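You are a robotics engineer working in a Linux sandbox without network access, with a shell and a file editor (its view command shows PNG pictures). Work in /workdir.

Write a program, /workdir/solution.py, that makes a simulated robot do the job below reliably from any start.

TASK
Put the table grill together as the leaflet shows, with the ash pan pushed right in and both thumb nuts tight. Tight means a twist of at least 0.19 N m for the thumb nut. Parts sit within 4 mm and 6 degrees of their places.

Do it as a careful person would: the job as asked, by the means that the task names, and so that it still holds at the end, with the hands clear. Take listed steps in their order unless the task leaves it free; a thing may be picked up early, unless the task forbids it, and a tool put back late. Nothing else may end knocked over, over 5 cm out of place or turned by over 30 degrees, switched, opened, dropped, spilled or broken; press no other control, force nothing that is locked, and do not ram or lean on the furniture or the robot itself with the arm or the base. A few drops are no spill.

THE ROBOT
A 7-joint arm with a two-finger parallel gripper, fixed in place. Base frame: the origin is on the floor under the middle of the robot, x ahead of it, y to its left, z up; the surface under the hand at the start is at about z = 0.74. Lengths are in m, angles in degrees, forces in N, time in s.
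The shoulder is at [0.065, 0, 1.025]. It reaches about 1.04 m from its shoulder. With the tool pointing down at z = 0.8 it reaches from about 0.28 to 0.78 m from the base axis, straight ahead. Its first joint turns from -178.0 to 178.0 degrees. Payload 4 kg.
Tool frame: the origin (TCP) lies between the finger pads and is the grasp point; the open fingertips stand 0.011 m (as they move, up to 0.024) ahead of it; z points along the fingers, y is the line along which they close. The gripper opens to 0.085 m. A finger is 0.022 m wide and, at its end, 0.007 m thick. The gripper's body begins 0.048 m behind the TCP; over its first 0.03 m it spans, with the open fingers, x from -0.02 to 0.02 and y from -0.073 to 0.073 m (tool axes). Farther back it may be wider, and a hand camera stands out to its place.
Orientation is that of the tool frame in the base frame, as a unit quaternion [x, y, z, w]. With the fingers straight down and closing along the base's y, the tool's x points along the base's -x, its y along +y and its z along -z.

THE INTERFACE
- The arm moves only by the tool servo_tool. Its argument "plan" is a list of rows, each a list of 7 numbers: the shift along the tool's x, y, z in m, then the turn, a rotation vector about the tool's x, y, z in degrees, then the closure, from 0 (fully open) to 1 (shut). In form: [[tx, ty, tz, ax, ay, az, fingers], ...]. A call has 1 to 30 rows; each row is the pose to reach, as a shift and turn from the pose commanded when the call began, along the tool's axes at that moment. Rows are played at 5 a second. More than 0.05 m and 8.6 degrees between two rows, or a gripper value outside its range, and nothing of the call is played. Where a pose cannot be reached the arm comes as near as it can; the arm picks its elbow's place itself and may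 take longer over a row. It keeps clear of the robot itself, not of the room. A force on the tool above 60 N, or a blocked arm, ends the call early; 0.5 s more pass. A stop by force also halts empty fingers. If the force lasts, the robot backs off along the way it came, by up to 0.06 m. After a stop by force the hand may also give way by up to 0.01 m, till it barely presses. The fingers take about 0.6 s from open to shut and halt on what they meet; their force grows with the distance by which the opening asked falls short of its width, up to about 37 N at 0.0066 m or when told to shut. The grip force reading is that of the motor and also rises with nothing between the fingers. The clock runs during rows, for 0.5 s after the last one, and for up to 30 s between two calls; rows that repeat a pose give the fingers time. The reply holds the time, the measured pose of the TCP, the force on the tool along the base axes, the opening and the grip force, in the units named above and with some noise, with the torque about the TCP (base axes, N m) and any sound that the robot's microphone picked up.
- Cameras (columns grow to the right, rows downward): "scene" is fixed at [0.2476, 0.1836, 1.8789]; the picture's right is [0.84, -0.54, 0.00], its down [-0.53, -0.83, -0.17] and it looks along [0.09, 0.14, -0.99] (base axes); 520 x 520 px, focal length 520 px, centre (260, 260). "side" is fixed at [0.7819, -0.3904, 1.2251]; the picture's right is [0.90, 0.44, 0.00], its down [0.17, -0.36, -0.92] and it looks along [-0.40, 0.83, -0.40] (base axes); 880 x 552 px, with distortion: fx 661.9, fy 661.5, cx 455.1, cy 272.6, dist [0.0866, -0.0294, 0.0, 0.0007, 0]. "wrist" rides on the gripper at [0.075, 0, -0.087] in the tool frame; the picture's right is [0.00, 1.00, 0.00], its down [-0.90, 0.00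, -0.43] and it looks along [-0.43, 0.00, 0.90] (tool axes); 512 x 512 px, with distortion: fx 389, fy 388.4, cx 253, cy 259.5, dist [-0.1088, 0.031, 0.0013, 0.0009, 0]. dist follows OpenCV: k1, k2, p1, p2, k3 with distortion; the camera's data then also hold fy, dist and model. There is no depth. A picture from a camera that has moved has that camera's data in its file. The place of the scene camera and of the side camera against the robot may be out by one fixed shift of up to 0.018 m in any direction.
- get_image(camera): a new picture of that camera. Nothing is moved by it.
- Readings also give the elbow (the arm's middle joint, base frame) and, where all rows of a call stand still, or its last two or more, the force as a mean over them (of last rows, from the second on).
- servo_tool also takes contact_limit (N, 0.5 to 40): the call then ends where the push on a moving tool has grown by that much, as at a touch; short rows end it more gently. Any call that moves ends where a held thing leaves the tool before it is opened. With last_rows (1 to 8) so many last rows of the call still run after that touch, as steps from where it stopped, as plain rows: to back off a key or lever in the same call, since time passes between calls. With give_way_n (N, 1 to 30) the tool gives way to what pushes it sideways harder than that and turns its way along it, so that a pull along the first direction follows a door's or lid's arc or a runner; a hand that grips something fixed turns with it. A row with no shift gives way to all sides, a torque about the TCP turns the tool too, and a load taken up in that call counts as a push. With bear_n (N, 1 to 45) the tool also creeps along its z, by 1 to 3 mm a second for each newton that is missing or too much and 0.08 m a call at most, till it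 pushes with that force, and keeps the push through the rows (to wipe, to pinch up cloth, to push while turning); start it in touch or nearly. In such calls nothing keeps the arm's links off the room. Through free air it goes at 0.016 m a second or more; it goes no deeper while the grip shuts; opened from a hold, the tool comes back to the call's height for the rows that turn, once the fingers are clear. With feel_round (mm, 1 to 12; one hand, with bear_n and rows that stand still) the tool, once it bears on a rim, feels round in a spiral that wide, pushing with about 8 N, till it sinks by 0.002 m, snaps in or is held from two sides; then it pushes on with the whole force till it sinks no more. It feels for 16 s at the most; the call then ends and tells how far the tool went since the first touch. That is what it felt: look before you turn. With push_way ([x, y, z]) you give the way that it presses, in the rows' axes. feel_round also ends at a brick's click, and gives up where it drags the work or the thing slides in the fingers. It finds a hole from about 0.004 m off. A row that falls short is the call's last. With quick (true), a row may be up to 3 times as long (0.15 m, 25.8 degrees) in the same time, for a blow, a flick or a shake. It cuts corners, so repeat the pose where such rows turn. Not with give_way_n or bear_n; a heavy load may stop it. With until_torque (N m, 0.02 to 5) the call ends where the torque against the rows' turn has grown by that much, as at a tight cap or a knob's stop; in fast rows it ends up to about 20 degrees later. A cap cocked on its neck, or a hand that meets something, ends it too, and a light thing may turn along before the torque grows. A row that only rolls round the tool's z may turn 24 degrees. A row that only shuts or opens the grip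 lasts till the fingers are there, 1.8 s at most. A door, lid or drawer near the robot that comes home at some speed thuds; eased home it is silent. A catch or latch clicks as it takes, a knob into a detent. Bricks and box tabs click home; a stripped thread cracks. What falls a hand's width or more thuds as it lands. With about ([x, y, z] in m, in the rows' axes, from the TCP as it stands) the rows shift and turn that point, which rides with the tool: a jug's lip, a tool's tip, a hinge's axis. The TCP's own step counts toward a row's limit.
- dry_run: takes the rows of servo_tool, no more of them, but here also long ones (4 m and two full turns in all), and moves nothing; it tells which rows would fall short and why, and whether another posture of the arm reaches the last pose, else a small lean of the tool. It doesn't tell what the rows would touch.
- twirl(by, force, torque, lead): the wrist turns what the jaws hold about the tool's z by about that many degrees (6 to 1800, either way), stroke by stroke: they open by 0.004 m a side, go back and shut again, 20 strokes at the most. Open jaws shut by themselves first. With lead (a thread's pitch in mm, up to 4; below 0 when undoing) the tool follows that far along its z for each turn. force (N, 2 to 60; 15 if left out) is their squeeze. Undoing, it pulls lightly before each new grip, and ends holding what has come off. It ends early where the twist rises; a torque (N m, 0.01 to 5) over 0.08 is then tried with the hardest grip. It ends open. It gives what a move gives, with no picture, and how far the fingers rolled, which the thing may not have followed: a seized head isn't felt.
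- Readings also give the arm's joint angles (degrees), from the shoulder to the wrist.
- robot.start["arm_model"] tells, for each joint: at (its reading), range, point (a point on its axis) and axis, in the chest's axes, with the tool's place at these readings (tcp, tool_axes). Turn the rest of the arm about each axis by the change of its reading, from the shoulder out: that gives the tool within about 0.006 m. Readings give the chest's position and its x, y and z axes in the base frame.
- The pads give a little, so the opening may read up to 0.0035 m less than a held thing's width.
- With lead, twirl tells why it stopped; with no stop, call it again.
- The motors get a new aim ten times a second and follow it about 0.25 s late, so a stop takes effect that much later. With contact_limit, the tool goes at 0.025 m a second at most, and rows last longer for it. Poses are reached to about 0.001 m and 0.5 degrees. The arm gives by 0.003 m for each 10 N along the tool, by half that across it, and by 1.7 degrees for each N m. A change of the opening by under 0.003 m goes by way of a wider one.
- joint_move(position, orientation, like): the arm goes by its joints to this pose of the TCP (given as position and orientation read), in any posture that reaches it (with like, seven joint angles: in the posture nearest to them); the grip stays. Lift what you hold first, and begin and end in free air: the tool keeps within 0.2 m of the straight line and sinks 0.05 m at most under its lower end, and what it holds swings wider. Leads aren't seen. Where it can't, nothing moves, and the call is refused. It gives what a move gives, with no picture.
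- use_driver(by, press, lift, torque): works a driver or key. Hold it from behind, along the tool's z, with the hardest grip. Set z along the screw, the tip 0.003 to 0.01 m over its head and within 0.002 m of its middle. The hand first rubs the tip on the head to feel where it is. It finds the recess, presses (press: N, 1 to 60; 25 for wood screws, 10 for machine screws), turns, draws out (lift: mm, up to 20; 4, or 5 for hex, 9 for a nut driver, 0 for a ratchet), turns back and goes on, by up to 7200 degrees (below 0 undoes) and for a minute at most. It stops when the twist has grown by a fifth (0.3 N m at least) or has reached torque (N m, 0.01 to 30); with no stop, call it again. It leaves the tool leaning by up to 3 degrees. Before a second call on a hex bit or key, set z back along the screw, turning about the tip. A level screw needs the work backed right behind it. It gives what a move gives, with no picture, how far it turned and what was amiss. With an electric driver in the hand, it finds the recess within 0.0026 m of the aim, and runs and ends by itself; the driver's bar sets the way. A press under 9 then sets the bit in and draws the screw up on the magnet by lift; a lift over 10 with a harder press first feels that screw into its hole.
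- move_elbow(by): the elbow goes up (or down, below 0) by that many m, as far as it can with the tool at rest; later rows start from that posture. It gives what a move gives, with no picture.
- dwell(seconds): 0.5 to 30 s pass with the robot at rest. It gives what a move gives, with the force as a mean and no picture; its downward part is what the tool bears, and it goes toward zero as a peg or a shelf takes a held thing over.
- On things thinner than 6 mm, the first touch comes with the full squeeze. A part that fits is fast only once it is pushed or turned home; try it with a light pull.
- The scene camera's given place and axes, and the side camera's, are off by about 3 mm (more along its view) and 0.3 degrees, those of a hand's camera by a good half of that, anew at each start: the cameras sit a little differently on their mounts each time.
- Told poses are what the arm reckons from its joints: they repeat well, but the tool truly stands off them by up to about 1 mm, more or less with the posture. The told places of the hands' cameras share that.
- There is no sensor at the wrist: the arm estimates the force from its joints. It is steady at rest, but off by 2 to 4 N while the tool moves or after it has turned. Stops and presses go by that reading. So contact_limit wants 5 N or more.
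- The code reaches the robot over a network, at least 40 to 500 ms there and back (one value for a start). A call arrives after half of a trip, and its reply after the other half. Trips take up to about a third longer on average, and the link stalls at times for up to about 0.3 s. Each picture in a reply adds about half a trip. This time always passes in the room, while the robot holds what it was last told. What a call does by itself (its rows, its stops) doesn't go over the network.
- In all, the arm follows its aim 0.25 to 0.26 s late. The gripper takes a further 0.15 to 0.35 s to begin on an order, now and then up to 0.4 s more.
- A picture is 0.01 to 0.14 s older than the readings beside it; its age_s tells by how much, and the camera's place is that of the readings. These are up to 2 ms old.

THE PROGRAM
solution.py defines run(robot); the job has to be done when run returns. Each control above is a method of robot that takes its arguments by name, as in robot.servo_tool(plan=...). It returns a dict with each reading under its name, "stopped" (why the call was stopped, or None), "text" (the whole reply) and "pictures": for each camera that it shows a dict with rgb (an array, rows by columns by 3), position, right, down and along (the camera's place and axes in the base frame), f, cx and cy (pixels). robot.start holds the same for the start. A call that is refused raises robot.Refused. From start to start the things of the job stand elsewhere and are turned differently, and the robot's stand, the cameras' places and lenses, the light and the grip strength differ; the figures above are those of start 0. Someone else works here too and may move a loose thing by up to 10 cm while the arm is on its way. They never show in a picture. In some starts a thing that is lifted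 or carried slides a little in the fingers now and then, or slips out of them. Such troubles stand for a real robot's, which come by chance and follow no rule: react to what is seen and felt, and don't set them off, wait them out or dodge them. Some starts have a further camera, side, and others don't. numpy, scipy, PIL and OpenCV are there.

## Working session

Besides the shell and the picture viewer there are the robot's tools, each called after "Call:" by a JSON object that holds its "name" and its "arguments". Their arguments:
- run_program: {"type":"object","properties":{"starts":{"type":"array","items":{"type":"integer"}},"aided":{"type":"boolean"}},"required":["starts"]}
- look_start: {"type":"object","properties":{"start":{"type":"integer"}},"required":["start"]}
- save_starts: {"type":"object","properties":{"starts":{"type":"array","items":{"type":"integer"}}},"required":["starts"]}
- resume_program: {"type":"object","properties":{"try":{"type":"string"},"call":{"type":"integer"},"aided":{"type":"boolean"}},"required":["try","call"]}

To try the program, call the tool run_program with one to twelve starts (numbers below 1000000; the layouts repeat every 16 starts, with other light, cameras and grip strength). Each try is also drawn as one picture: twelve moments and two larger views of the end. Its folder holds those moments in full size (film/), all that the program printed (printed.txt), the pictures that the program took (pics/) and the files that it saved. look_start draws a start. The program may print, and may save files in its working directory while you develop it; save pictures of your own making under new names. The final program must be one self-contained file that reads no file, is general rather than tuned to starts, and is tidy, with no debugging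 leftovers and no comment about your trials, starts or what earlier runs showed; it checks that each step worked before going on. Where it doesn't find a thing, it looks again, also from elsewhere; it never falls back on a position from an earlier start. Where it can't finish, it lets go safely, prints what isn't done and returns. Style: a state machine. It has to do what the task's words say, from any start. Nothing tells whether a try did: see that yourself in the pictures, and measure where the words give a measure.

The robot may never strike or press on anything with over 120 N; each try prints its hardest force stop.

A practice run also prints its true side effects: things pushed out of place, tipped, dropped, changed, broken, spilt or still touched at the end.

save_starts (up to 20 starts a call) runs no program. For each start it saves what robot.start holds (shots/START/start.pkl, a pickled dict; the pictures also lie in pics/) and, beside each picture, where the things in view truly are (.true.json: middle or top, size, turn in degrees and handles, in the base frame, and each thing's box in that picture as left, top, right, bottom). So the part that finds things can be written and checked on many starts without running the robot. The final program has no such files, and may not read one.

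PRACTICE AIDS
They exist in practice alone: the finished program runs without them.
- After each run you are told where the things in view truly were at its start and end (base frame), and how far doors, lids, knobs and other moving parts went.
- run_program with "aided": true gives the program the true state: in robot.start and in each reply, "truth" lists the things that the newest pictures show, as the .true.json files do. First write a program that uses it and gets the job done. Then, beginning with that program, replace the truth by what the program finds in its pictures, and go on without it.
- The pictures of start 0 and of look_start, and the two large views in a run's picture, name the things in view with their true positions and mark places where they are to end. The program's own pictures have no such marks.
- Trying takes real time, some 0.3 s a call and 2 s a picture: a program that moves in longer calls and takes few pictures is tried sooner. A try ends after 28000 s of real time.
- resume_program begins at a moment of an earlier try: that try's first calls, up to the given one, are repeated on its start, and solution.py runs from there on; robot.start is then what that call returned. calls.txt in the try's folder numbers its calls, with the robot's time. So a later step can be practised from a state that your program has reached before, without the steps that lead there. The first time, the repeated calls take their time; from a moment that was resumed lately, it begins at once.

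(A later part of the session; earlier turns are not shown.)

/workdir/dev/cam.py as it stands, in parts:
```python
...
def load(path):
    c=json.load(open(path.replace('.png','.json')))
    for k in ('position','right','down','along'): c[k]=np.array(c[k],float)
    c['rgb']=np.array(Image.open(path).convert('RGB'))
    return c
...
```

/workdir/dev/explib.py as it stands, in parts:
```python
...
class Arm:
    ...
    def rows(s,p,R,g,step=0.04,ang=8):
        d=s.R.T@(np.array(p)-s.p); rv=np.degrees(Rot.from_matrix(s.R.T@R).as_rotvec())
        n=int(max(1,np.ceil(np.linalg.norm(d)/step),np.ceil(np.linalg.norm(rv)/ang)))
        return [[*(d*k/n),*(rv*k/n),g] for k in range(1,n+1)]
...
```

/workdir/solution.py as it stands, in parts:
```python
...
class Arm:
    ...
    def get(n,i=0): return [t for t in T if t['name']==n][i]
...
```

```bash
cd /workdir; ls runs; cut -c1-170 runs/*3_start0/printed.txt
```

```text
002_start0
003_start0
tr [0.394 0.453 1.015] err [ 0.9 -0.2 -0.6] 0.13 None [51.2, 36.9, -4.3, 60.2, 2.4, 83.1, 158.1] [360.0, -20.0] 2.9
tr [0.324 0.407 0.965] err [-0.4  0.1  0.2] 0.22 None [62.8, 14.8, -5.2, 114.2, 35.9, 30.7, 117.7] [120.0, -70.0] 5.6
tr [0.387 0.493 1.015] err [-0.2 -0.5 -0.1] 0.12 None [55.5, 41.4, -2.2, 51.7, 1.5, 87.1, 110.8] [310.0, -70.0] 9.4
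tr [0.304 0.511 0.965] err [ 0.3  0.3 -0.1] 0.23 None [85.2, 38.3, 9.4, 74.8, 25.9, 69.2, 80.5] [310.0, -110.0] 12.0
tr [0.41  0.527 1.015] err [ 0.7 -0.3 -0.3] 0.35 None [58.1, 49.6, 6.0, 35.5, -4.4, 95.3, 68.5] [260.0, -110.0] 15.7
tr [0.413 0.465 1.02 ] err [-0.9  0.7  0.6] 0.5 None [79.5, 24.8, 31.8, 88.4, -6.5, 45.7, -16.7] [200.0, -240.0] 20.2
tr [0.491 0.471 1.015] err [ 0.2 -0.8 -1.1] 0.13 None [56.5, 52.0, 34.4, 34.3, -26.7, 98.3, -49.7] [130.0, -240.0] 23.6
tr [0.514 0.367 0.965] err [ 0.2 -0.1  0.3] 0.25 None [38.7, 45.4, 31.5, 65.4, -49.4, 88.1, -62.3] [120.0, -300.0] 27.3
tr [0.468 0.437 1.015] err [-0.4  0.5  0.9] 0.17 None [63.1, 45.6, 42.7, 50.6, -29.1, 92.2, -88.6] [90.0, -290.0] 29.9
tr [0.41  0.347 0.965] err [ 0.2 -0.2 -1.4] 0.17 None [66.7, 21.5, 46.6, 111.5, -56.1, 49.0, -89.4] [90.0, -360.0] 33.7
tr [0.428 0.43  1.015] err [-0.1  0.1  1.4] 0.51 None [73.2, 42.7, 53.2, 61.4, -32.7, 89.2, -130.5] [50.0, -340.0] 36.2
tr [0.509 0.375 0.913] err [-0.6 -0.2 -1.3] 0.25 None [59.0, 47.5, 40.8, 67.7, -30.0, 75.1, -77.2] [110.0, -300.0] 39.4
tr [0.527 0.347 0.905] err [ 0.7 -0.1  0.7] 0.19 None [35.5, 49.0, 28.8, 69.3, -49.6, 82.4, -56.2] [120.0, -290.0] 42.5
tr [0.508 0.372 0.913] err [-0.4 -0.4  0.1] 0.16 None [51.1, 44.1, 23.6, 68.0, -17.3, 71.4, 5.0] [200.0, -210.0] 47.7
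tr [0.511 0.371 0.913] err [-0.1  0.7 -0.5] 0.17 None [40.5, 43.5, 2.2, 66.7, -1.5, 70.0, 84.7] [290.0, -120.0] 52.2
tr [0.477 0.285 0.893] err [-0.2  0.5  0.3] 0.25 None [56.7, 28.2, 10.2, 109.9, 39.9, 32.2, 89.2] [360.0, -100.0] 56.5
tr [0.605 0.283 0.884] err [-0.3  0.  -0.4] 0.23 None [28.5, 49.1, 2.7, 60.9, -2.2, 70.1, 99.2] [300.0, -100.0] 60.8
tr [0.537 0.379 0.893] err [ 1.2 -0.3  0.2] 0.5 None [58.0, 54.9, 14.5, 55.3, 17.2, 78.9, 71.4] [280.0, -120.0] 64.0
tr [0.644 0.276 0.884] err [ 0.1  0.5 -0.9] 0.23 None [32.7, 54.9, 20.3, 50.5, -17.0, 77.1, 18.3] [210.0, -180.0] 69.3
tr [0.672 0.188 0.853] err [-0.2 -0.8  0.4] 0.23 None [9.7, 68.9, 20.1, 31.8, -42.6, 98.6, -53.9] [120.0, -240.0] 75.0
tr [0.637 0.237 0.884] err [0.5 0.5 0.2] 0.31 None [35.5, 52.8, 32.3, 58.3, -26.4, 75.3, -62.5] [120.0, -270.0] 78.7
tr [0.606 0.173 0.853] err [-0.3  0.4  0.6] 0.26 None [19.1, 44.8, 27.8, 90.0, -58.8, 60.5, -63.0] [120.0, -330.0] 83.2
tr [0.709 0.313 0.909] err [-0.4 -0.8  0.3] 0.33 None [26.6, 54.4, 29.1, 57.0, -55.4, 68.3, -95.1] [80.0, -320.0] 86.6
tr [0.62  0.46  0.909] err [-0.6 -0.   0.4] 0.33 None [53.0, 54.7, 7.5, 51.6, 22.5, 61.9, 108.0] [320.0, -80.0] 97.3
tr [0.5   0.121 0.811] err [ 0.2  0.2 -0.1] 0.18 None [53.2, 37.9, 27.8, 120.5, 40.4, 16.2, 75.5] [360.0, -130.0] 102.0
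tr [0.526 0.102 0.819] err [-0.3  0.6  0.1] 0.35 None [22.5, 38.5, 15.7, 98.8, -14.0, 44.4, 101.0] [320.0, -140.0] 107.0
tr [0.52  0.134 0.811] err [ 0.3 -0.2  0.2] 0.37 None [47.8, 48.3, 24.5, 91.8, 12.1, 53.2, 63.3] [300.0, -140.0] 110.8
tr [0.543 0.13  0.811] err [-0.6  0.1 -0. ] 0.36 None [37.7, 60.4, 30.2, 64.8, -7.2, 82.9, 42.6] [250.0, -160.0] 115.5
tr [0.556 0.11  0.811] err [-0.1 -0.1 -0.4] 0.34 None [22.3, 65.2, 28.5, 52.0, -21.8, 97.4, 11.8] [200.0, -190.0] 120.2
tr [0.524 0.104 0.819] err [0.4 0.3 0.3] 0.15 None [32.8, 40.7, 31.7, 99.3, -27.5, 47.8, 22.4] [230.0, -230.0] 124.1
tr [0.552 0.087 0.811] err [ 0.5 -0.4 -0.6] 0.36 None [16.3, 61.0, 36.5, 66.7, -42.0, 91.9, -10.8] [180.0, -250.0] 129.1
tr [0.532 0.074 0.811] err [-0.4  0.2  0.7] 0.25 None [16.7, 51.9, 43.0, 94.9, -60.4, 76.6, -27.4] [150.0, -300.0] 133.8
tr [0.526 0.106 0.819] err [ 0.1 -0.3  0.5] 0.18 None [44.4, 47.5, 52.5, 99.2, -44.3, 56.6, -53.8] [140.0, -320.0] 137.7
tr [0.509 0.078 0.811] err [ 0.4  0.2 -0.6] 0.35 None [26.9, 44.4, 50.5, 122.6, -86.1, 59.5, -41.6] [130.0, -210.0] 142.7
tr [0.449 0.242 0.842] err [-0.  -0.2 -0.2] 0.19 None [61.4, 40.4, 46.5, 102.3, -36.1, 53.2, -47.3] [150.0, -310.0] 148.4
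tr [0.498 0.247 0.824] err [-0.1 -0.1  0.2] 0.38 None [34.9, 60.9, 31.0, 60.6, -33.9, 94.8, -7.3] [180.0, -230.0] 153.3
tr [0.469 0.274 0.896] err [-0.4  1.3 -0.2] 0.49 None [51.8, 34.8, 28.2, 90.7, -17.9, 59.2, 23.2] [230.0, -220.0] 157.9
tr [0.339 0.364 0.893] err [ 0.2 -0.1  0.7] 0.16 None [78.0, 38.6, 13.8, 89.6, 19.9, 66.8, 55.5] [300.0, -140.0] 163.1
tr [0.418 0.277 0.896] err [ 0.3 -0.  -0.3] 0.45 None [43.5, 28.6, 8.8, 98.6, -5.5, 53.2, 99.8] [330.0, -140.0] 166.1
tr [0.417 0.158 0.857] err [-0.2 -0.  -0.3] 0.35 None [33.7, 25.9, 13.6, 113.8, -9.2, 41.1, 93.6] [330.0, -160.0] 169.2
tr [0.445 0.198 0.839] err [-0.3 -0.3 -0.3] 0.4 None [50.6, 50.9, 26.6, 79.7, -3.8, 78.3, 36.2] [260.0, -190.0] 174.0
tr [0.43  0.151 0.857] err [-0.6 -0.5  0.5] 0.13 None [47.0, 29.4, 35.0, 112.3, -23.5, 45.4, 19.3] [240.0, -240.0] 178.7
tr [0.437 0.095 0.839] err [ 0.7  0.  -0.2] 0.25 None [23.4, 43.1, 46.1, 110.1, -55.9, 73.7, -18.3] [170.0, -310.0] 184.6
tr [0.423 0.138 0.857] err [-0.   0.  -0.6] 0.29 None [59.0, 34.5, 55.7, 114.8, -37.2, 50.5, -54.7] [150.0, -330.0] 188.1
tr [0.169 0.582 0.865] err [ 2.5  1.2 -0.5] 0.2 None [101.0, 53.8, 48.0, 69.0, -38.8, 73.1, -100.6] [80.0, -330.0] 194.1
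tr [0.206 0.544 0.841] err [-0.2  0.5  0.5] 0.12 None [80.5, 45.8, 34.2, 94.5, -65.8, 60.6, -59.4] [120.0, -330.0] 197.7
tr [0.17  0.609 0.865] err [-0.  -0.   0.1] 0.16 None [92.9, 52.9, 30.7, 61.4, -25.6, 71.7, -20.7] [170.0, -230.0] 203.4
tr [0.143 0.61  0.865] err [-0.3 -0.1 -0.5] 0.43 None [88.3, 50.8, 13.6, 61.7, -11.1, 68.9, 58.2] [260.0, -140.0] 208.4
tr [0.084 0.597 0.841] err [ 0.   1.  -0.1] 0.43 None [109.7, 55.0, 16.2, 66.4, 17.7, 66.2, 71.1] [290.0, -120.0] 213.1
tr [0.104 0.546 0.841] err [ 0.2 -0.8  0.4] 0.28 None [100.5, 37.0, 3.3, 105.6, 50.0, 28.5, 82.8] [20.0, -110.0] 218.3
tr [0.142 0.583 0.865] err [-0.4 -0.2 -0.8] 0.11 None [71.8, 48.7, -20.8, 69.1, 17.2, 65.1, 130.8] [350.0, -60.0] 221.8
tr [0.158 0.673 0.853] err [0.5 0.5 0.7] 0.29 None [85.4, 46.3, -6.3, 82.1, 40.8, 33.0, 114.2] [360.0, -70.0] 225.4
tr [0.123 0.731 0.853] err [  1.4  -3.6 116.4] 2.31 None [96.8, 72.1, 0.0, 2.0, 29.8, 101.6, 101.8] [270.0, -70.0] 229.3
tr [0.282 0.693 0.853] err [-0.2 -0.8  0.5] 0.15 None [58.9, 67.0, -4.6, 35.5, -26.0, 75.4, -90.3] [90.0, -280.0] 239.6
tr [0.224 0.658 0.853] err [-0.5  0.1 -0.1] 0.23 None [70.4, 45.1, 1.4, 84.3, -32.7, 28.5, -124.6] [70.0, -360.0] 244.0
```

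```bash
cd /workdir && cp runs/003_start0/log.pkl dev/log0.pkl && cat > dev/mont.py <<'E'
import numpy as np, cv2
def gam(im,g=0.6):
    return (255*(im/255.)**g).astype(np.uint8)
def mont(ims,out,n=3,labels=None,scale=1.0):
    ims=[cv2.resize(i,None,fx=scale,fy=scale,interpolation=cv2.INTER_CUBIC) if scale!=1 else i.copy() for i in ims]
    h=max(i.shape[0] for i in ims);w=max(i.shape[1] for i in ims)
    W=np.zeros((h*((len(ims)+n-1)//n),w*n,3),np.uint8)
    for k,i in enumerate(ims):
        if i.ndim==2: i=np.dstack([i]*3)
        i=np.ascontiguousarray(i)
        if labels is not None: cv2.putText(i,str(labels[k]),(4,16),0,0.55,(255,0,0),2)
        W[h*(k//n):h*(k//n)+i.shape[0],w*(k%n):w*(k%n)+i.shape[1]]=i
    cv2.imwrite(out,W[:,:,::-1])
E
python3 -c "
import sys,pickle; sys.path.insert(0,'dev')
from mont import *
L=pickle.load(open('dev/log0.pkl','rb'))
print([(i,p['name']) for i,p in enumerate(L)])
I=[0,1,2,3,4,5,6,7,9,12,13,15]
mont([gam(L[i]['rgb'][:420]) for i in I],'/tmp/m0.png',4,I)
"
```

```text
[(0, 'box'), (1, 'box'), (2, 'box'), (3, 'box'), (4, 'box'), (5, 'box'), (6, 'box'), (7, 'box'), (8, 'box'), (9, 'box'), (10, 'box'), (11, 'stud'), (12, 'stud'), (13, 'stud'), (14, 'stud'), (15, 'ash pan'), (16, 'ash pan'), (17, 'ash pan'), (18, 'ash pan'), (19, 'ash pan'), (20, 'ash pan'), (21, 'ash pan'), (22, 'wind shield'), (23, 'wind shield'), (24, 'grill handle'), (25, 'grill handle'), (26, 'grill handle'), (27, 'grill handle'), (28, 'grill handle'), (29, 'grill handle'), (30, 'grill handle'), (31, 'grill handle'), (32, 'grill handle'), (33, 'grill handle'), (34, 'thumb nut'), (35, 'thumb nut'), (36, 'thumb nut'), (37, 'thumb nut'), (38, 'thumb nut'), (39, 'fire brick'), (40, 'fire brick'), (41, 'fire brick'), (42, 'fire brick'), (43, 'fire brick'), (44, 'coal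 grate'), (45, 'coal grate'), (46, 'coal grate'), (47, 'coal grate'), (48, 'coal grate'), (49, 'coal grate'), (50, 'coal grate'), (51, 'cooking grid'), (52, 'cooking grid'), (53, 'cooking grid'), (54, 'cooking grid')]
```

View /tmp/m0.png

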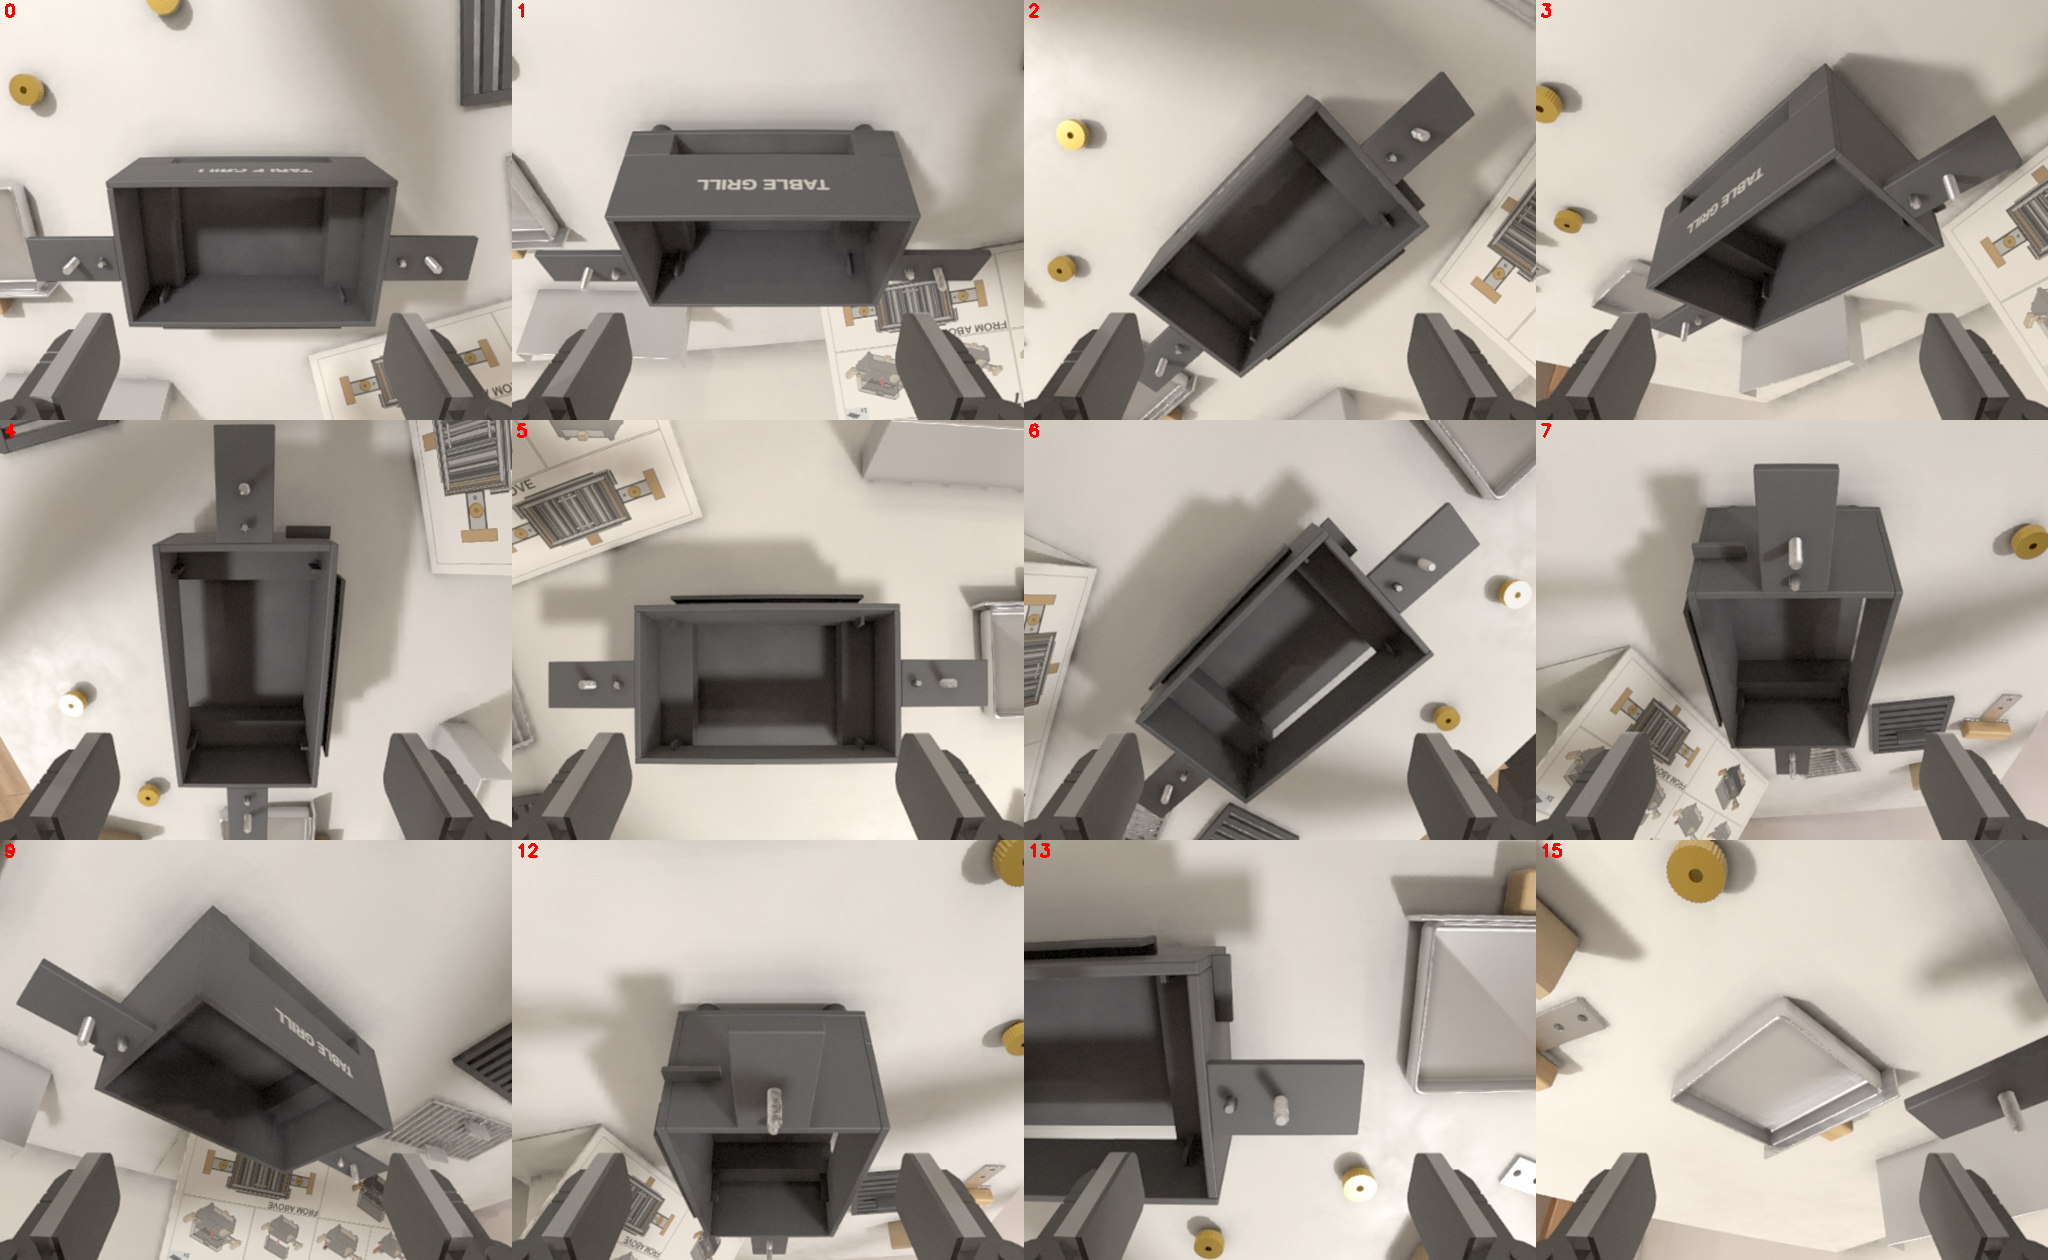

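```bash
cd /workdir && python3 -c "
import sys,pickle; sys.path.insert(0,'dev')
from mont import *
L=pickle.load(open('dev/log0.pkl','rb'))
I=[16,17,18,19,20,21,22,23,24,25,27,29,30,31,35,37,39,40,44,45,47,51,53,54]
mont([gam(L[i]['rgb'][110:400,70:440],0.75) for i in I],'/tmp/m0.png',5,I,1.1)
"
```

```text
(no output)
```

View /tmp/m0.png

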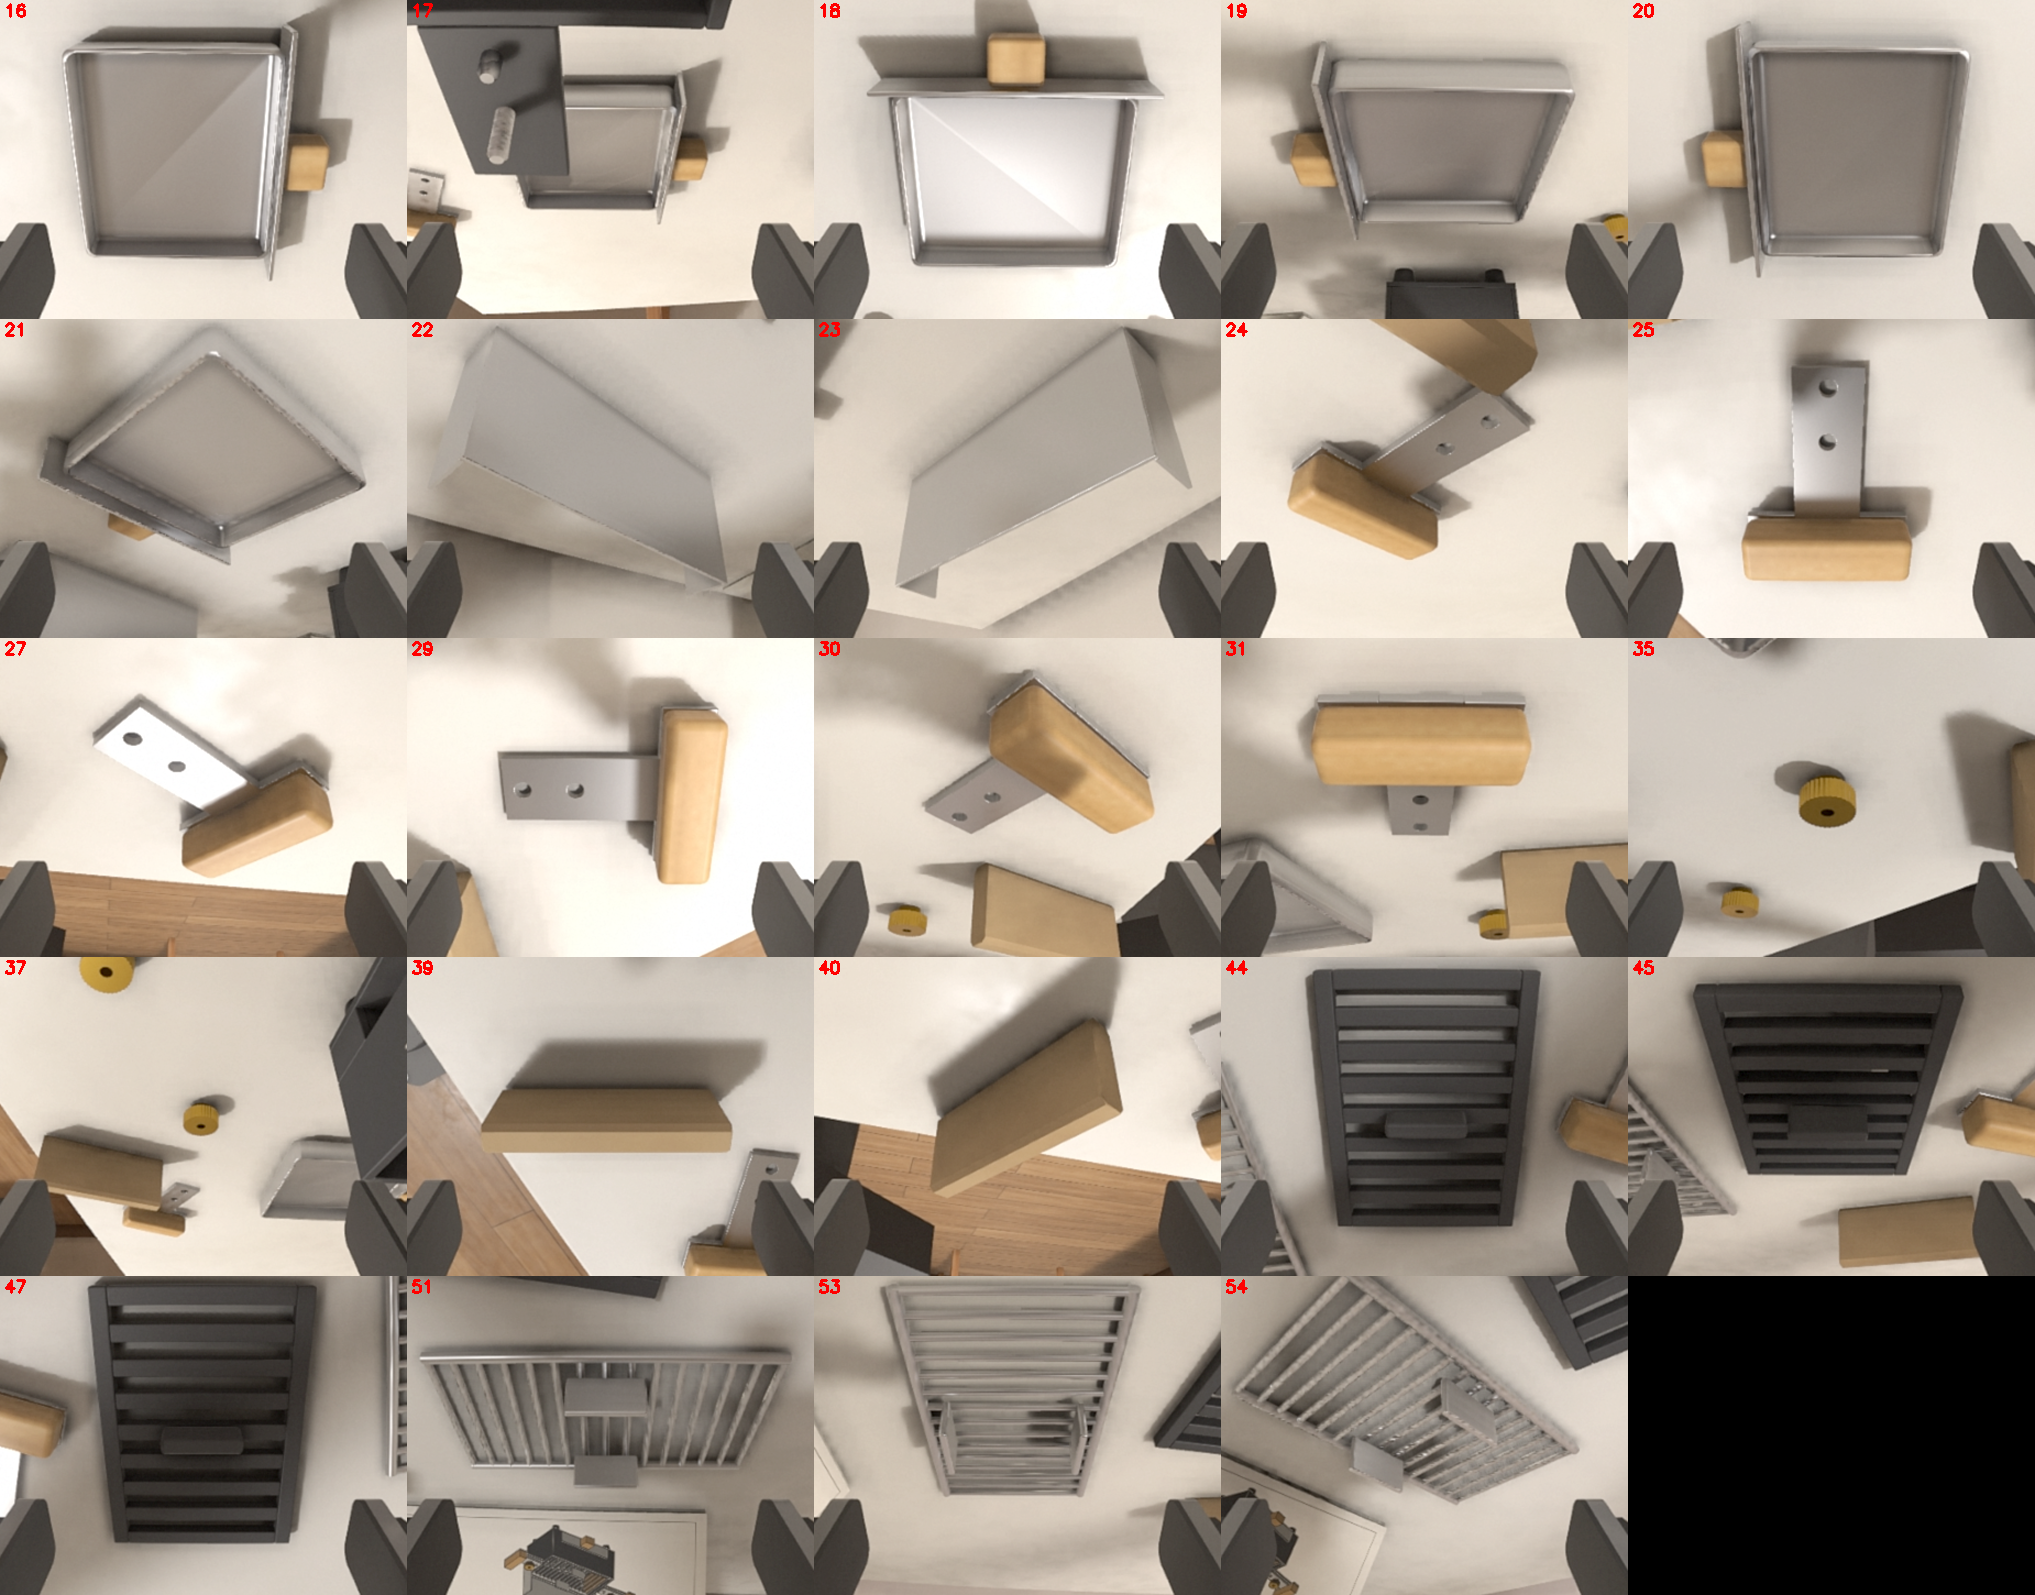

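```bash
cd /workdir && cat > dev/meas.py <<'E'
import sys,pickle; sys.path.insert(0,'/workdir/dev')
from mont import *; from cam import *
L=pickle.load(open('/workdir/dev/log0.pkl','rb'))
def frame(c,yaw):
    a=np.radians(yaw); return np.array([c[0],c[1],0.74]),np.array([[np.cos(a),-np.sin(a),0],[np.sin(a),np.cos(a),0],[0,0,1]])
def loc(F,P): return np.round((np.array(P)-F[0])@F[1]*1e3,1)
def zoom(i,x0,y0,x1,y1,s,g=0.5):
    im=cv2.resize(gam(L[i]['rgb'][y0:y1,x0:x1],g),None,fx=s,fy=s,interpolation=cv2.INTER_CUBIC)
    for x in range((x0//20+1)*20,x1,20):
        X=int((x-x0+.5)*s); cv2.line(im,(X,0),(X,8),(255,0,0),1); cv2.putText(im,str(x),(X-12,22),0,0.4,(255,0,0),1)
    for y in range((y0//20+1)*20,y1,20):
        Y=int((y-y0+.5)*s); cv2.line(im,(0,Y),(8,Y),(255,0,0),1); cv2.putText(im,str(y),(10,Y+4),0,0.4,(255,0,0),1)
    return im
E
python3 -c "
exec(open('dev/meas.py').read())
F=frame((0.439,0.482),-57)
def t(*o): print(loc(F,tri([(L[i],uv) for i,uv in o])))
t((0,(107,182)),(5,(900-512,763-420)),(4,(179,787-420)))
t((0,(398,180)),(5,(635-512,763-420)),(4,(153,546-420)))
t((0,(131,326)),(5,(900-512,604-420)),(4,(317,787-420)))
t((0,(376,325)),(5,(636-512,605-420)),(4,(337,545-420)))
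print('bracket')
t((0,(477,236)),(5,(549-512,708-420)),(4,(214,425-420)))
t((0,(471,281)),(5,(549-512,662-420)),(4,(274,425-420)))
print('stud top')
t((0,(437,269)),(5,(583-512,685-420)),(4,(244,490-420)))
print('pin top')
t((0,(404,265)),(5,(617-512,685-420)),(4,(244,528-420)))
mont([zoom(13,0,60,360,380,2.6,.4),zoom(12,120,140,400,420,3,.4),zoom(1,80,100,430,330,2.7,.4),zoom(5,100,150,420,360,2.9,.4)],'/tmp/m0.png',2)
"
```

```text
[100.2 -64.1 101.8]
[-100.   -64.6  101.5]
[100.4  55.9 100.9]
[-100.1   55.4  100.9]
bracket
[-169.6  -22.7   99.1]
[-168.6   12.7  104.4]
stud top
[-132.6   -4.7  118.2]
pin top
[-110.5   -4.8  110.9]
```

View /tmp/m0.png

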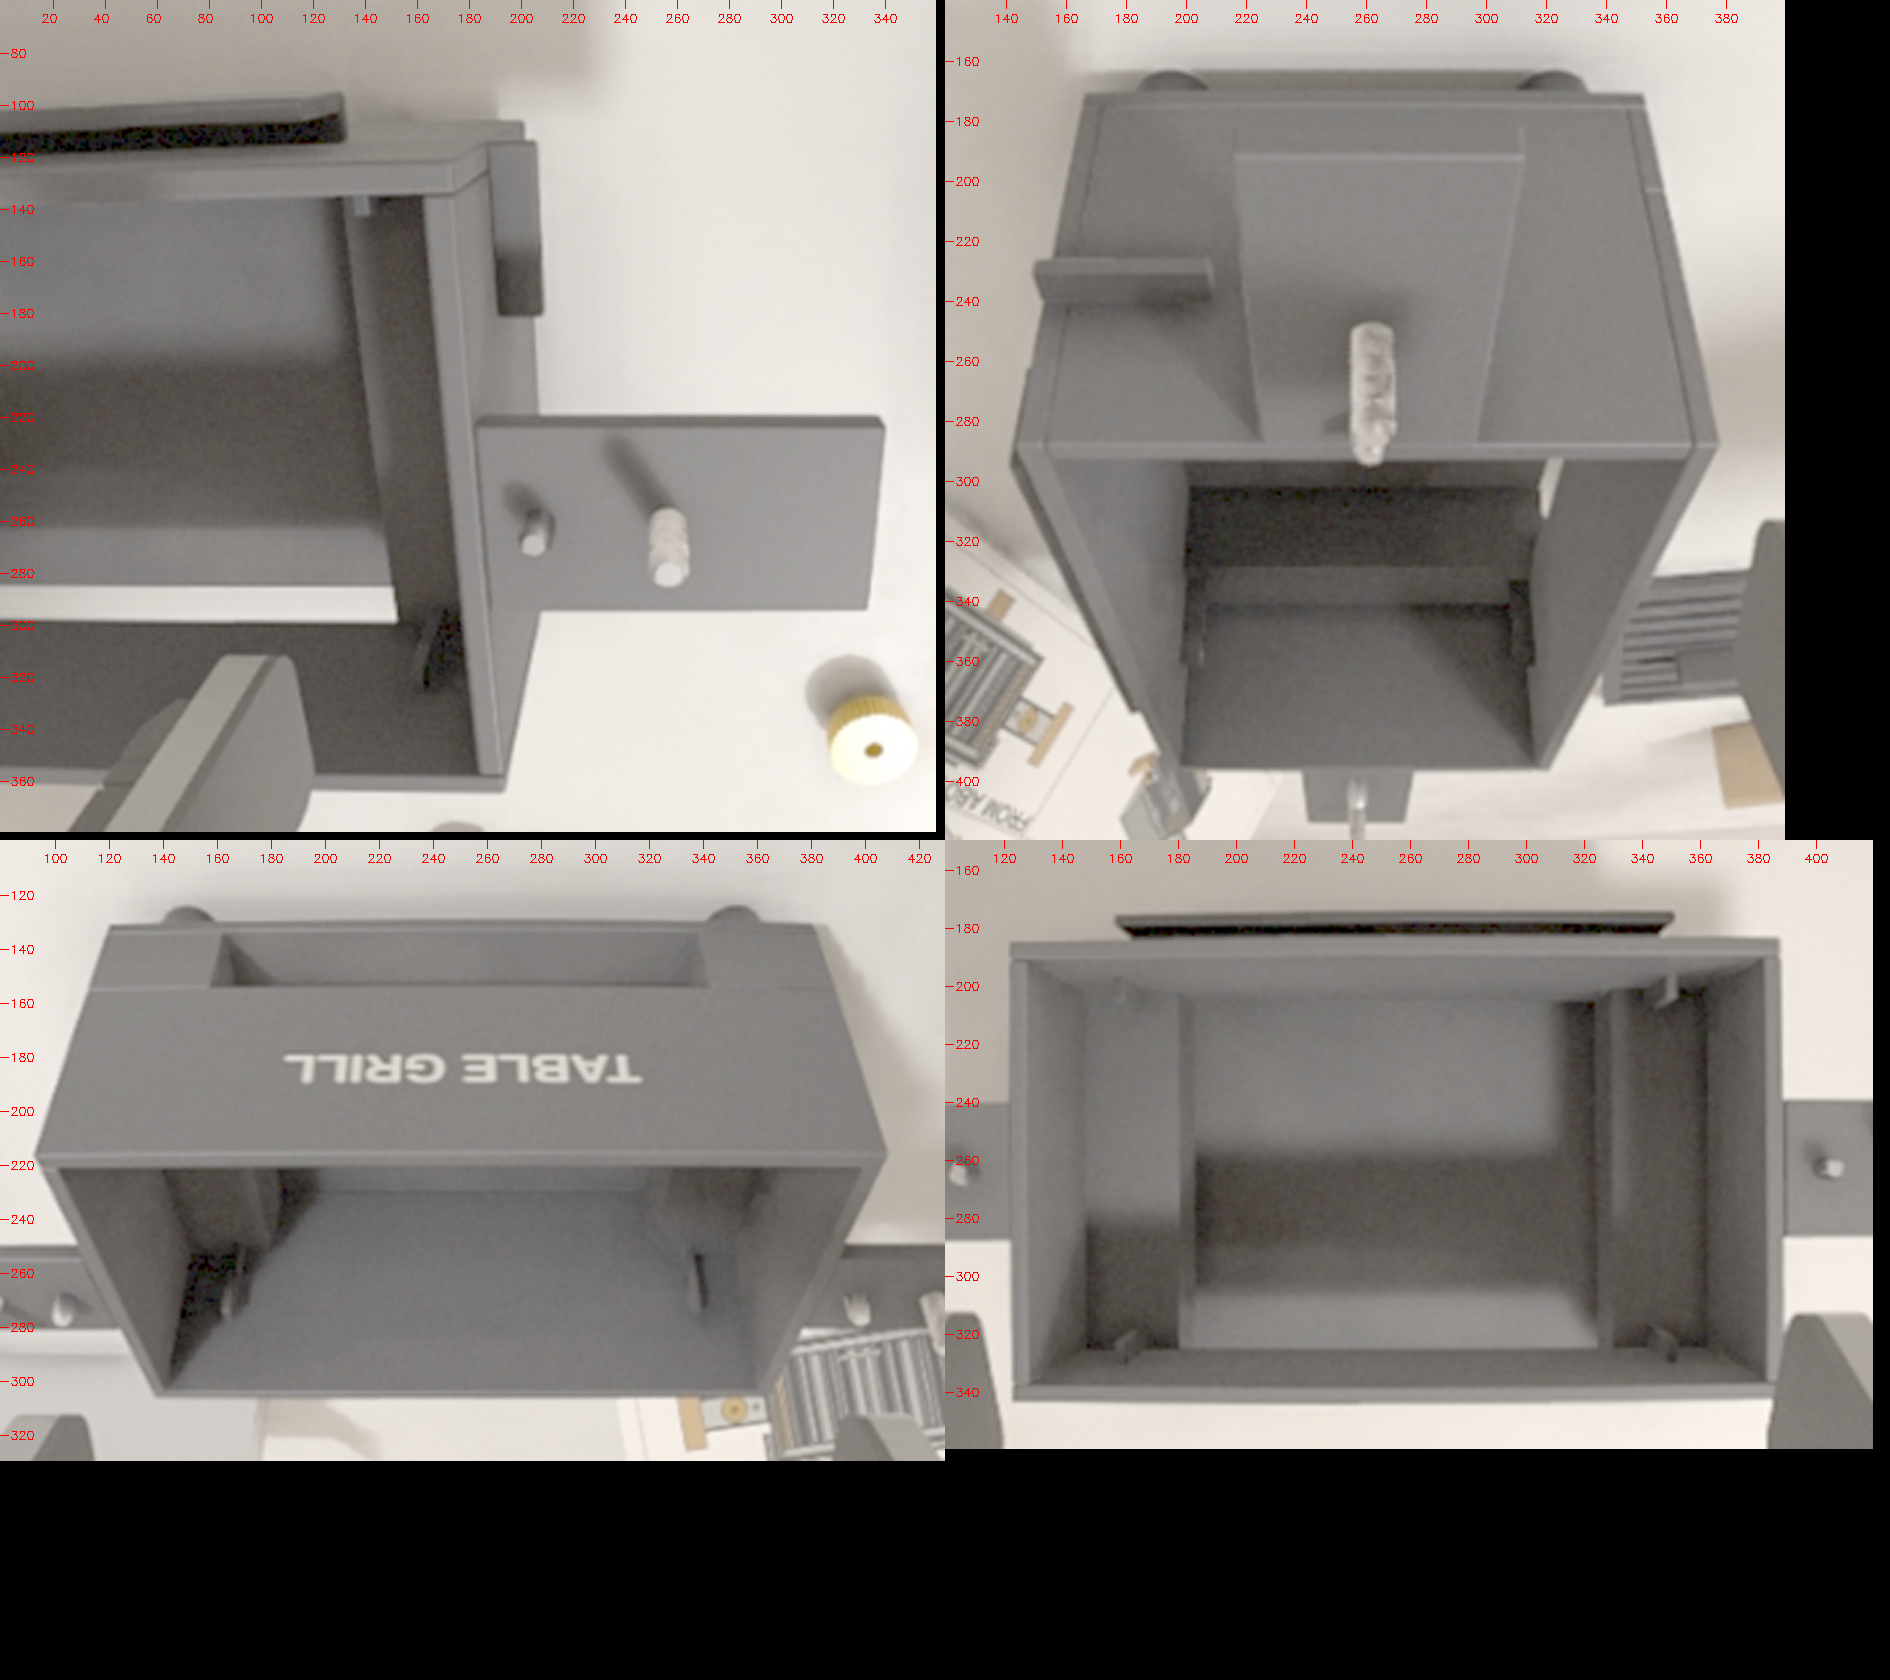

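```bash
cd /workdir && cat > dev/pfit.py <<'E'
"""Offline parametric edge fit (model dimensions + pose + hand-eye)."""
import sys,pickle; sys.path.insert(0,'/workdir/dev')
import numpy as np, cv2
from scipy.spatial.transform import Rotation as Rot
from scipy.ndimage import map_coordinates
from mont import *
def camera(p,he):
    Rt=p['R']; Rc=np.array([p['right'],p['down'],p['along']]).T
    u,_,vt=np.linalg.svd(Rc); Rc=u@vt
    return p['position']+Rt@he[:3]*1e-3, Rot.from_rotvec(Rt@np.radians(he[3:6])).as_matrix()@Rc
def project(p,he,P):
    c,Rc=camera(p,he); q=(P-c)@Rc; x=q[:,0]/q[:,2]; y=q[:,1]/q[:,2]
    k1,k2,p1,p2,k3=p['dist']; r=x*x+y*y; d=1+k1*r+k2*r*r
    return np.c_[p['f']*(x*d+2*p1*x*y+p2*(r+2*x*x))+p['cx']+he[6], p['fy']*(y*d+p1*(r+2*y*y)+2*p2*x*y)+p['cy']+he[7]]
def inside(B,C,P):
    m=((P[:,None,:]>B[None,:,0::2])&(P[:,None,:]<B[None,:,1::2])).all(2).any(1)
    for cx,cy,r,z0,z1 in C:
        if r>0: m|=(np.hypot(P[:,0]-cx,P[:,1]-cy)<r)&(P[:,2]>z0)&(P[:,2]<z1)
    return m
def hits(B,C,P,D,t0,t1):
    with np.errstate(all='ignore'):
        a=(B[None,:,0::2]-P[:,None])/D[:,None]; b=(B[None,:,1::2]-P[:,None])/D[:,None]
        m=(np.maximum(np.minimum(a,b).max(2),t0)<np.minimum(np.maximum(a,b).min(2),t1)).any(1)
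        for cx,cy,r,z0,z1 in C:
            if r<0: continue
            o=P[:,:2]-[cx,cy]; A=(D[:,:2]**2).sum(1); Bq=(o*D[:,:2]).sum(1); disc=Bq*Bq-A*((o*o).sum(1)-(r-.15)**2)
            s=np.sqrt(disc); ta,tb=(z0+.1-P[:,2])/D[:,2],(z1-.1-P[:,2])/D[:,2]
            m|=np.maximum(np.maximum((-Bq-s)/A,np.minimum(ta,tb)),t0)<np.minimum(np.minimum((-Bq+s)/A,np.maximum(ta,tb)),t1)
    return m
def norm(B):
    B=np.array(B,float).reshape(-1,3,2); return np.sort(B,2).reshape(-1,6)
def spec(B,C,step):
    S=[]
    for i,b in enumerate(B):
        for ax in range(3):
            L=b[2*ax+1]-b[2*ax]; n=max(1,int(L/step))
            if L<2.5: continue
            o=[k for k in range(3) if k!=ax]
            for s in (0,1):
                for t in (0,1):
                    for k in range(n):
                        w=np.zeros(3); w[ax]=(k+.5)/n; w[o[0]]=s; w[o[1]]=t; S.append((i,ax,*w))
    S=np.array(S).reshape(-1,5)
    P,T=pts(B,[],S,None)
    occ=[]
    e1=np.roll(T,1,1);e2=np.roll(T,2,1)
    for s,t in ((1,1),(1,-1),(-1,-1),(-1,1)): occ.append(inside(B,[],P+.1*(s*e1+t*e2)))
    n=np.sum(occ,0); return S[(n==1)|(n==3)]
def pts(B,C,S,eye):
    i=S[:,0].astype(int); P=B[i][:,0::2]*(1-S[:,2:])+B[i][:,1::2]*S[:,2:]; T=np.eye(3)[S[:,1].astype(int)]
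    P=[P];T=[T]
    for cx,cy,r,z0,z1 in C:
        a=np.arange(24)*np.pi/12; R=abs(r)
        for z in (z0,z1) if r>0 else (z1,):
            P.append(np.c_[cx+R*np.cos(a),cy+R*np.sin(a),a*0+z]); T.append(np.c_[-np.sin(a),np.cos(a),a*0])
        if r>0:
            d=eye[:2]-[cx,cy]; a0=np.arctan2(d[1],d[0]); da=np.arccos(min(1,R/np.hypot(*d))); z=np.linspace(z0,z1,8)[1:-1]
            for a in (a0-da,a0+da): P.append(np.c_[z*0+cx+R*np.cos(a),z*0+cy+R*np.sin(a),z]); T.append(np.tile([0,0,1.],(6,1)))
    return np.vstack(P),np.vstack(T)
FING=np.zeros((512,512),np.uint8)
cv2.fillPoly(FING,[np.array(q) for q in ([(84,308),(118,308),(126,355),(100,440),(130,512),(0,512),(0,385),(50,330)],[(386,308),(420,308),(455,330),(512,390),(512,512),(370,512),(405,440),(378,355)])],1)
def pose(v):
    return np.array([v['X'],v['Y'],740+v.get('Z',0)])*1e-3,Rot.from_euler('z',v['yaw'],degrees=True).as_matrix()
HE=['hx','hy','hz','rx','ry','rz','du','dv']
def solve(model,v,free,views,ranges=(5,4,3,2,2,1.5),step=4,minstr=1.5,viewsig=0.0,prior=3.0,verbose=True):
    v=dict(v)
    for k in HE: v.setdefault(k,0.)
    def geo(v):
        B,C=model(v); return norm(B),C
    def uv(v,S,p,dT=0):
        B,C=geo(v); t,R=pose(v); he=np.array([v[k] for k in HE])
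        eye=(camera(p,he)[0]-t)@R*1e3; P,T=pts(B,C,S,eye)
        return project(p,he,(P+dT*T)*1e-3@R.T+t),P,eye,T
    G=[cv2.GaussianBlur(np.log(p['rgb'].astype(np.float32)+25)*60,(0,0),0.7) for p in views]
    v0=dict(v)
    for rg in ranges:
        B,C=geo(v); S=spec(B,C,step); rows=[];res=[];wt=[];dbg=[]
        for p,g in zip(views,G):
            U,P,eye,T=uv(v,S,p); N=uv(v,S,p,.5)[0]-U; ln=np.linalg.norm(N,axis=1); N=np.c_[-N[:,1],N[:,0]]/ln[:,None]
            D=eye-P; D/=np.linalg.norm(D,axis=1)[:,None]
            ok=~hits(B+[.05,-.05]*3,C,P,D,.3,1e4)&(U>4).all(1)&(U<507).all(1)&(ln>.15)
            ok[ok]=FING[U[ok,1].astype(int),U[ok,0].astype(int)]==0
            s=np.arange(-rg-1,rg+1.01,.5); Tn=np.c_[N[:,1],-N[:,0]]
            prof=0
            for o in (-1.5,0,1.5):
                Q=U[ok,None]+s[None,:,None]*N[ok,None]+o*Tn[ok,None]
                prof=prof+np.stack([map_coordinates(g[:,:,c],[Q[...,1],Q[...,0]],order=1) for c in range(3)],-1)/3
            gr=np.sqrt(((prof[:,2:]-prof[:,:-2])**2).mean(2)); s=s[1:-1]
            pk=np.zeros_like(gr); pk[:,1:-1]=gr[:,1:-1]*((gr[:,1:-1]>=gr[:,2:])&(gr[:,1:-1]>=gr[:,:-2]))
            j=(np.sqrt(pk)*np.exp(-.5*(s/(rg*.7))**2)).argmax(1).clip(1,len(s)-2); i=np.arange(len(j))
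            a,b,c=gr[i,j-1],gr[i,j],gr[i,j+1]; d=s[j]+.25*(a-c)/np.minimum(a-2*b+c,-1e-6)
            w=np.clip(pk[i,j]/minstr-1,0,2)/2
            J=[]
            for k in free:
                u=dict(v); u[k]+=.02; J.append(((uv(u,S,p)[0]-U)*N).sum(1)[ok]/.02)
            rows.append(np.array(J).T.reshape(len(d),len(free)));res.append(np.clip(d,-9,9));wt.append(w);dbg.append((U[ok],N[ok],d,w))
        if not free: break
        J=np.vstack(rows);r=np.concatenate(res);w=np.concatenate(wt);dx=np.zeros(len(free)); off=np.array([v[k]-v0[k] for k in free])
        for _ in range(8):
            e=r-J@dx; W=w/(1+(e/max(.4,rg*.25))**2)**2
            H=J.T@(J*W[:,None])+np.eye(len(free))/prior**2; dx=np.linalg.solve(H,J.T@(W*r)-off/prior**2)
        for k,x in zip(free,dx): v[k]+=x
    if verbose and free:
        sd=np.sqrt(np.diag(np.linalg.inv(H)))
        print('mad',np.median(abs(e[w>.5])).round(2),' '.join('%s=%.2f(%.2f)'%(k,v[k],s) for k,s in zip(free,sd)))
    return v,dbg
def overlay(p,d,s=3,g=0.5,pad=15):
    U,N,e,w=d; x0,y0=np.clip(U.min(0)-pad,0,511).astype(int); x1,y1=np.clip(U.max(0)+pad,0,511).astype(int)
    if s>20: s=s/max(x1-x0,y1-y0)
    im=cv2.resize(gam(p['rgb'][y0:y1,x0:x1],g),None,fx=s,fy=s,interpolation=cv2.INTER_CUBIC)
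    for u,ee,ww in zip(U,e,w):
        q=((u-[x0,y0]+.5)*s-.5)*16; cv2.circle(im,(int(q[0]),int(q[1])),16,(0,255,0) if abs(ee)<.8 and ww>0 else (255,0,0),-1,cv2.LINE_AA,4)
    return im
E
cat > dev/fitbox.py <<'E'
from pfit import *
L=pickle.load(open('/workdir/dev/log0.pkl','rb'))
def box(v):
    g=type('o',(),v); B=[(-g.a,g.a,-g.b,g.b,g.z0,g.zf),(-g.a,g.a,g.bi,g.b,g.zf,g.H),(-g.a,g.a,-g.b,-g.bi,g.zs,g.H),
      (-g.rlx,g.rlx,g.ry0,g.ry1,g.rz0,g.rz1),(-g.rlx,g.rlx,g.b,g.ry0,g.rz0,g.rz0+4)];C=[]
    for s in (1,-1):
        B+=[(s*g.ai,s*g.a,-g.bi,g.bi,g.zf,g.H),(s*g.sx,s*g.a,-g.b,-g.bi,g.zf,g.zs),(s*g.sx,s*g.ai,-g.bi,g.bi,g.zf,g.zl),
            (s*g.a,s*g.bx,-g.bw,g.bw,g.bz0,g.bz1),(s*g.a,s*g.shx,g.shy0,g.shy1,g.shz0,g.shz1)]
        for t in (1,-1):
            B.append((s*g.r0,s*g.r1,t*g.riy,t*g.bi,g.zl,g.zr)); C.append((s*g.fx,t*g.fy,g.fr,0,g.z0))
        C+=[(s*g.stx,0,g.str_,g.bz1,g.stz),(s*g.px,0,g.pr,g.bz1,g.pz)]
    return B,C
v=dict(X=436.6,Y=478.4,yaw=-57,Z=0,a=100,b=60,ai=96,bi=56,z0=14,zf=18,H=103,zs=42,sx=66,zl=46,rlx=75,ry0=66,ry1=69,rz0=66,rz1=90,bx=168,bw=18,bz0=99,bz1=103,shx=108,shy0=36,shy1=66,shz0=66,shz1=70,r0=76,r1=80,riy=48,zr=70,fx=80,fy=42,fr=9,stx=132,str_=3,stz=123,px=110,pr=2.5,pz=113)
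V=L[:15]
if __name__=='__main__':
    v,d=solve(box,v,['X','Y','yaw','Z','hx','hy','hz','rx','ry','rz'],V,(6,4,3))
    mont([overlay(V[i],d[i],950) for i in (1,12,13,5)],'/tmp/m0.png',2)
    pickle.dump(v,open('/workdir/dev/vbox.pkl','wb'))
E
cd dev && time python3 fitbox.py
```

```text
mad 0.64 X=435.46(0.02) Y=479.49(0.02) yaw=-56.81(0.01) Z=1.88(0.06) hx=-0.97(0.06) hy=0.41(0.06) hz=-1.84(0.08) rx=-0.08(0.01) ry=0.02(0.01) rz=-0.15(0.01)
real	0m2.089s
user	0m1.974s
sys	0m0.210s
```

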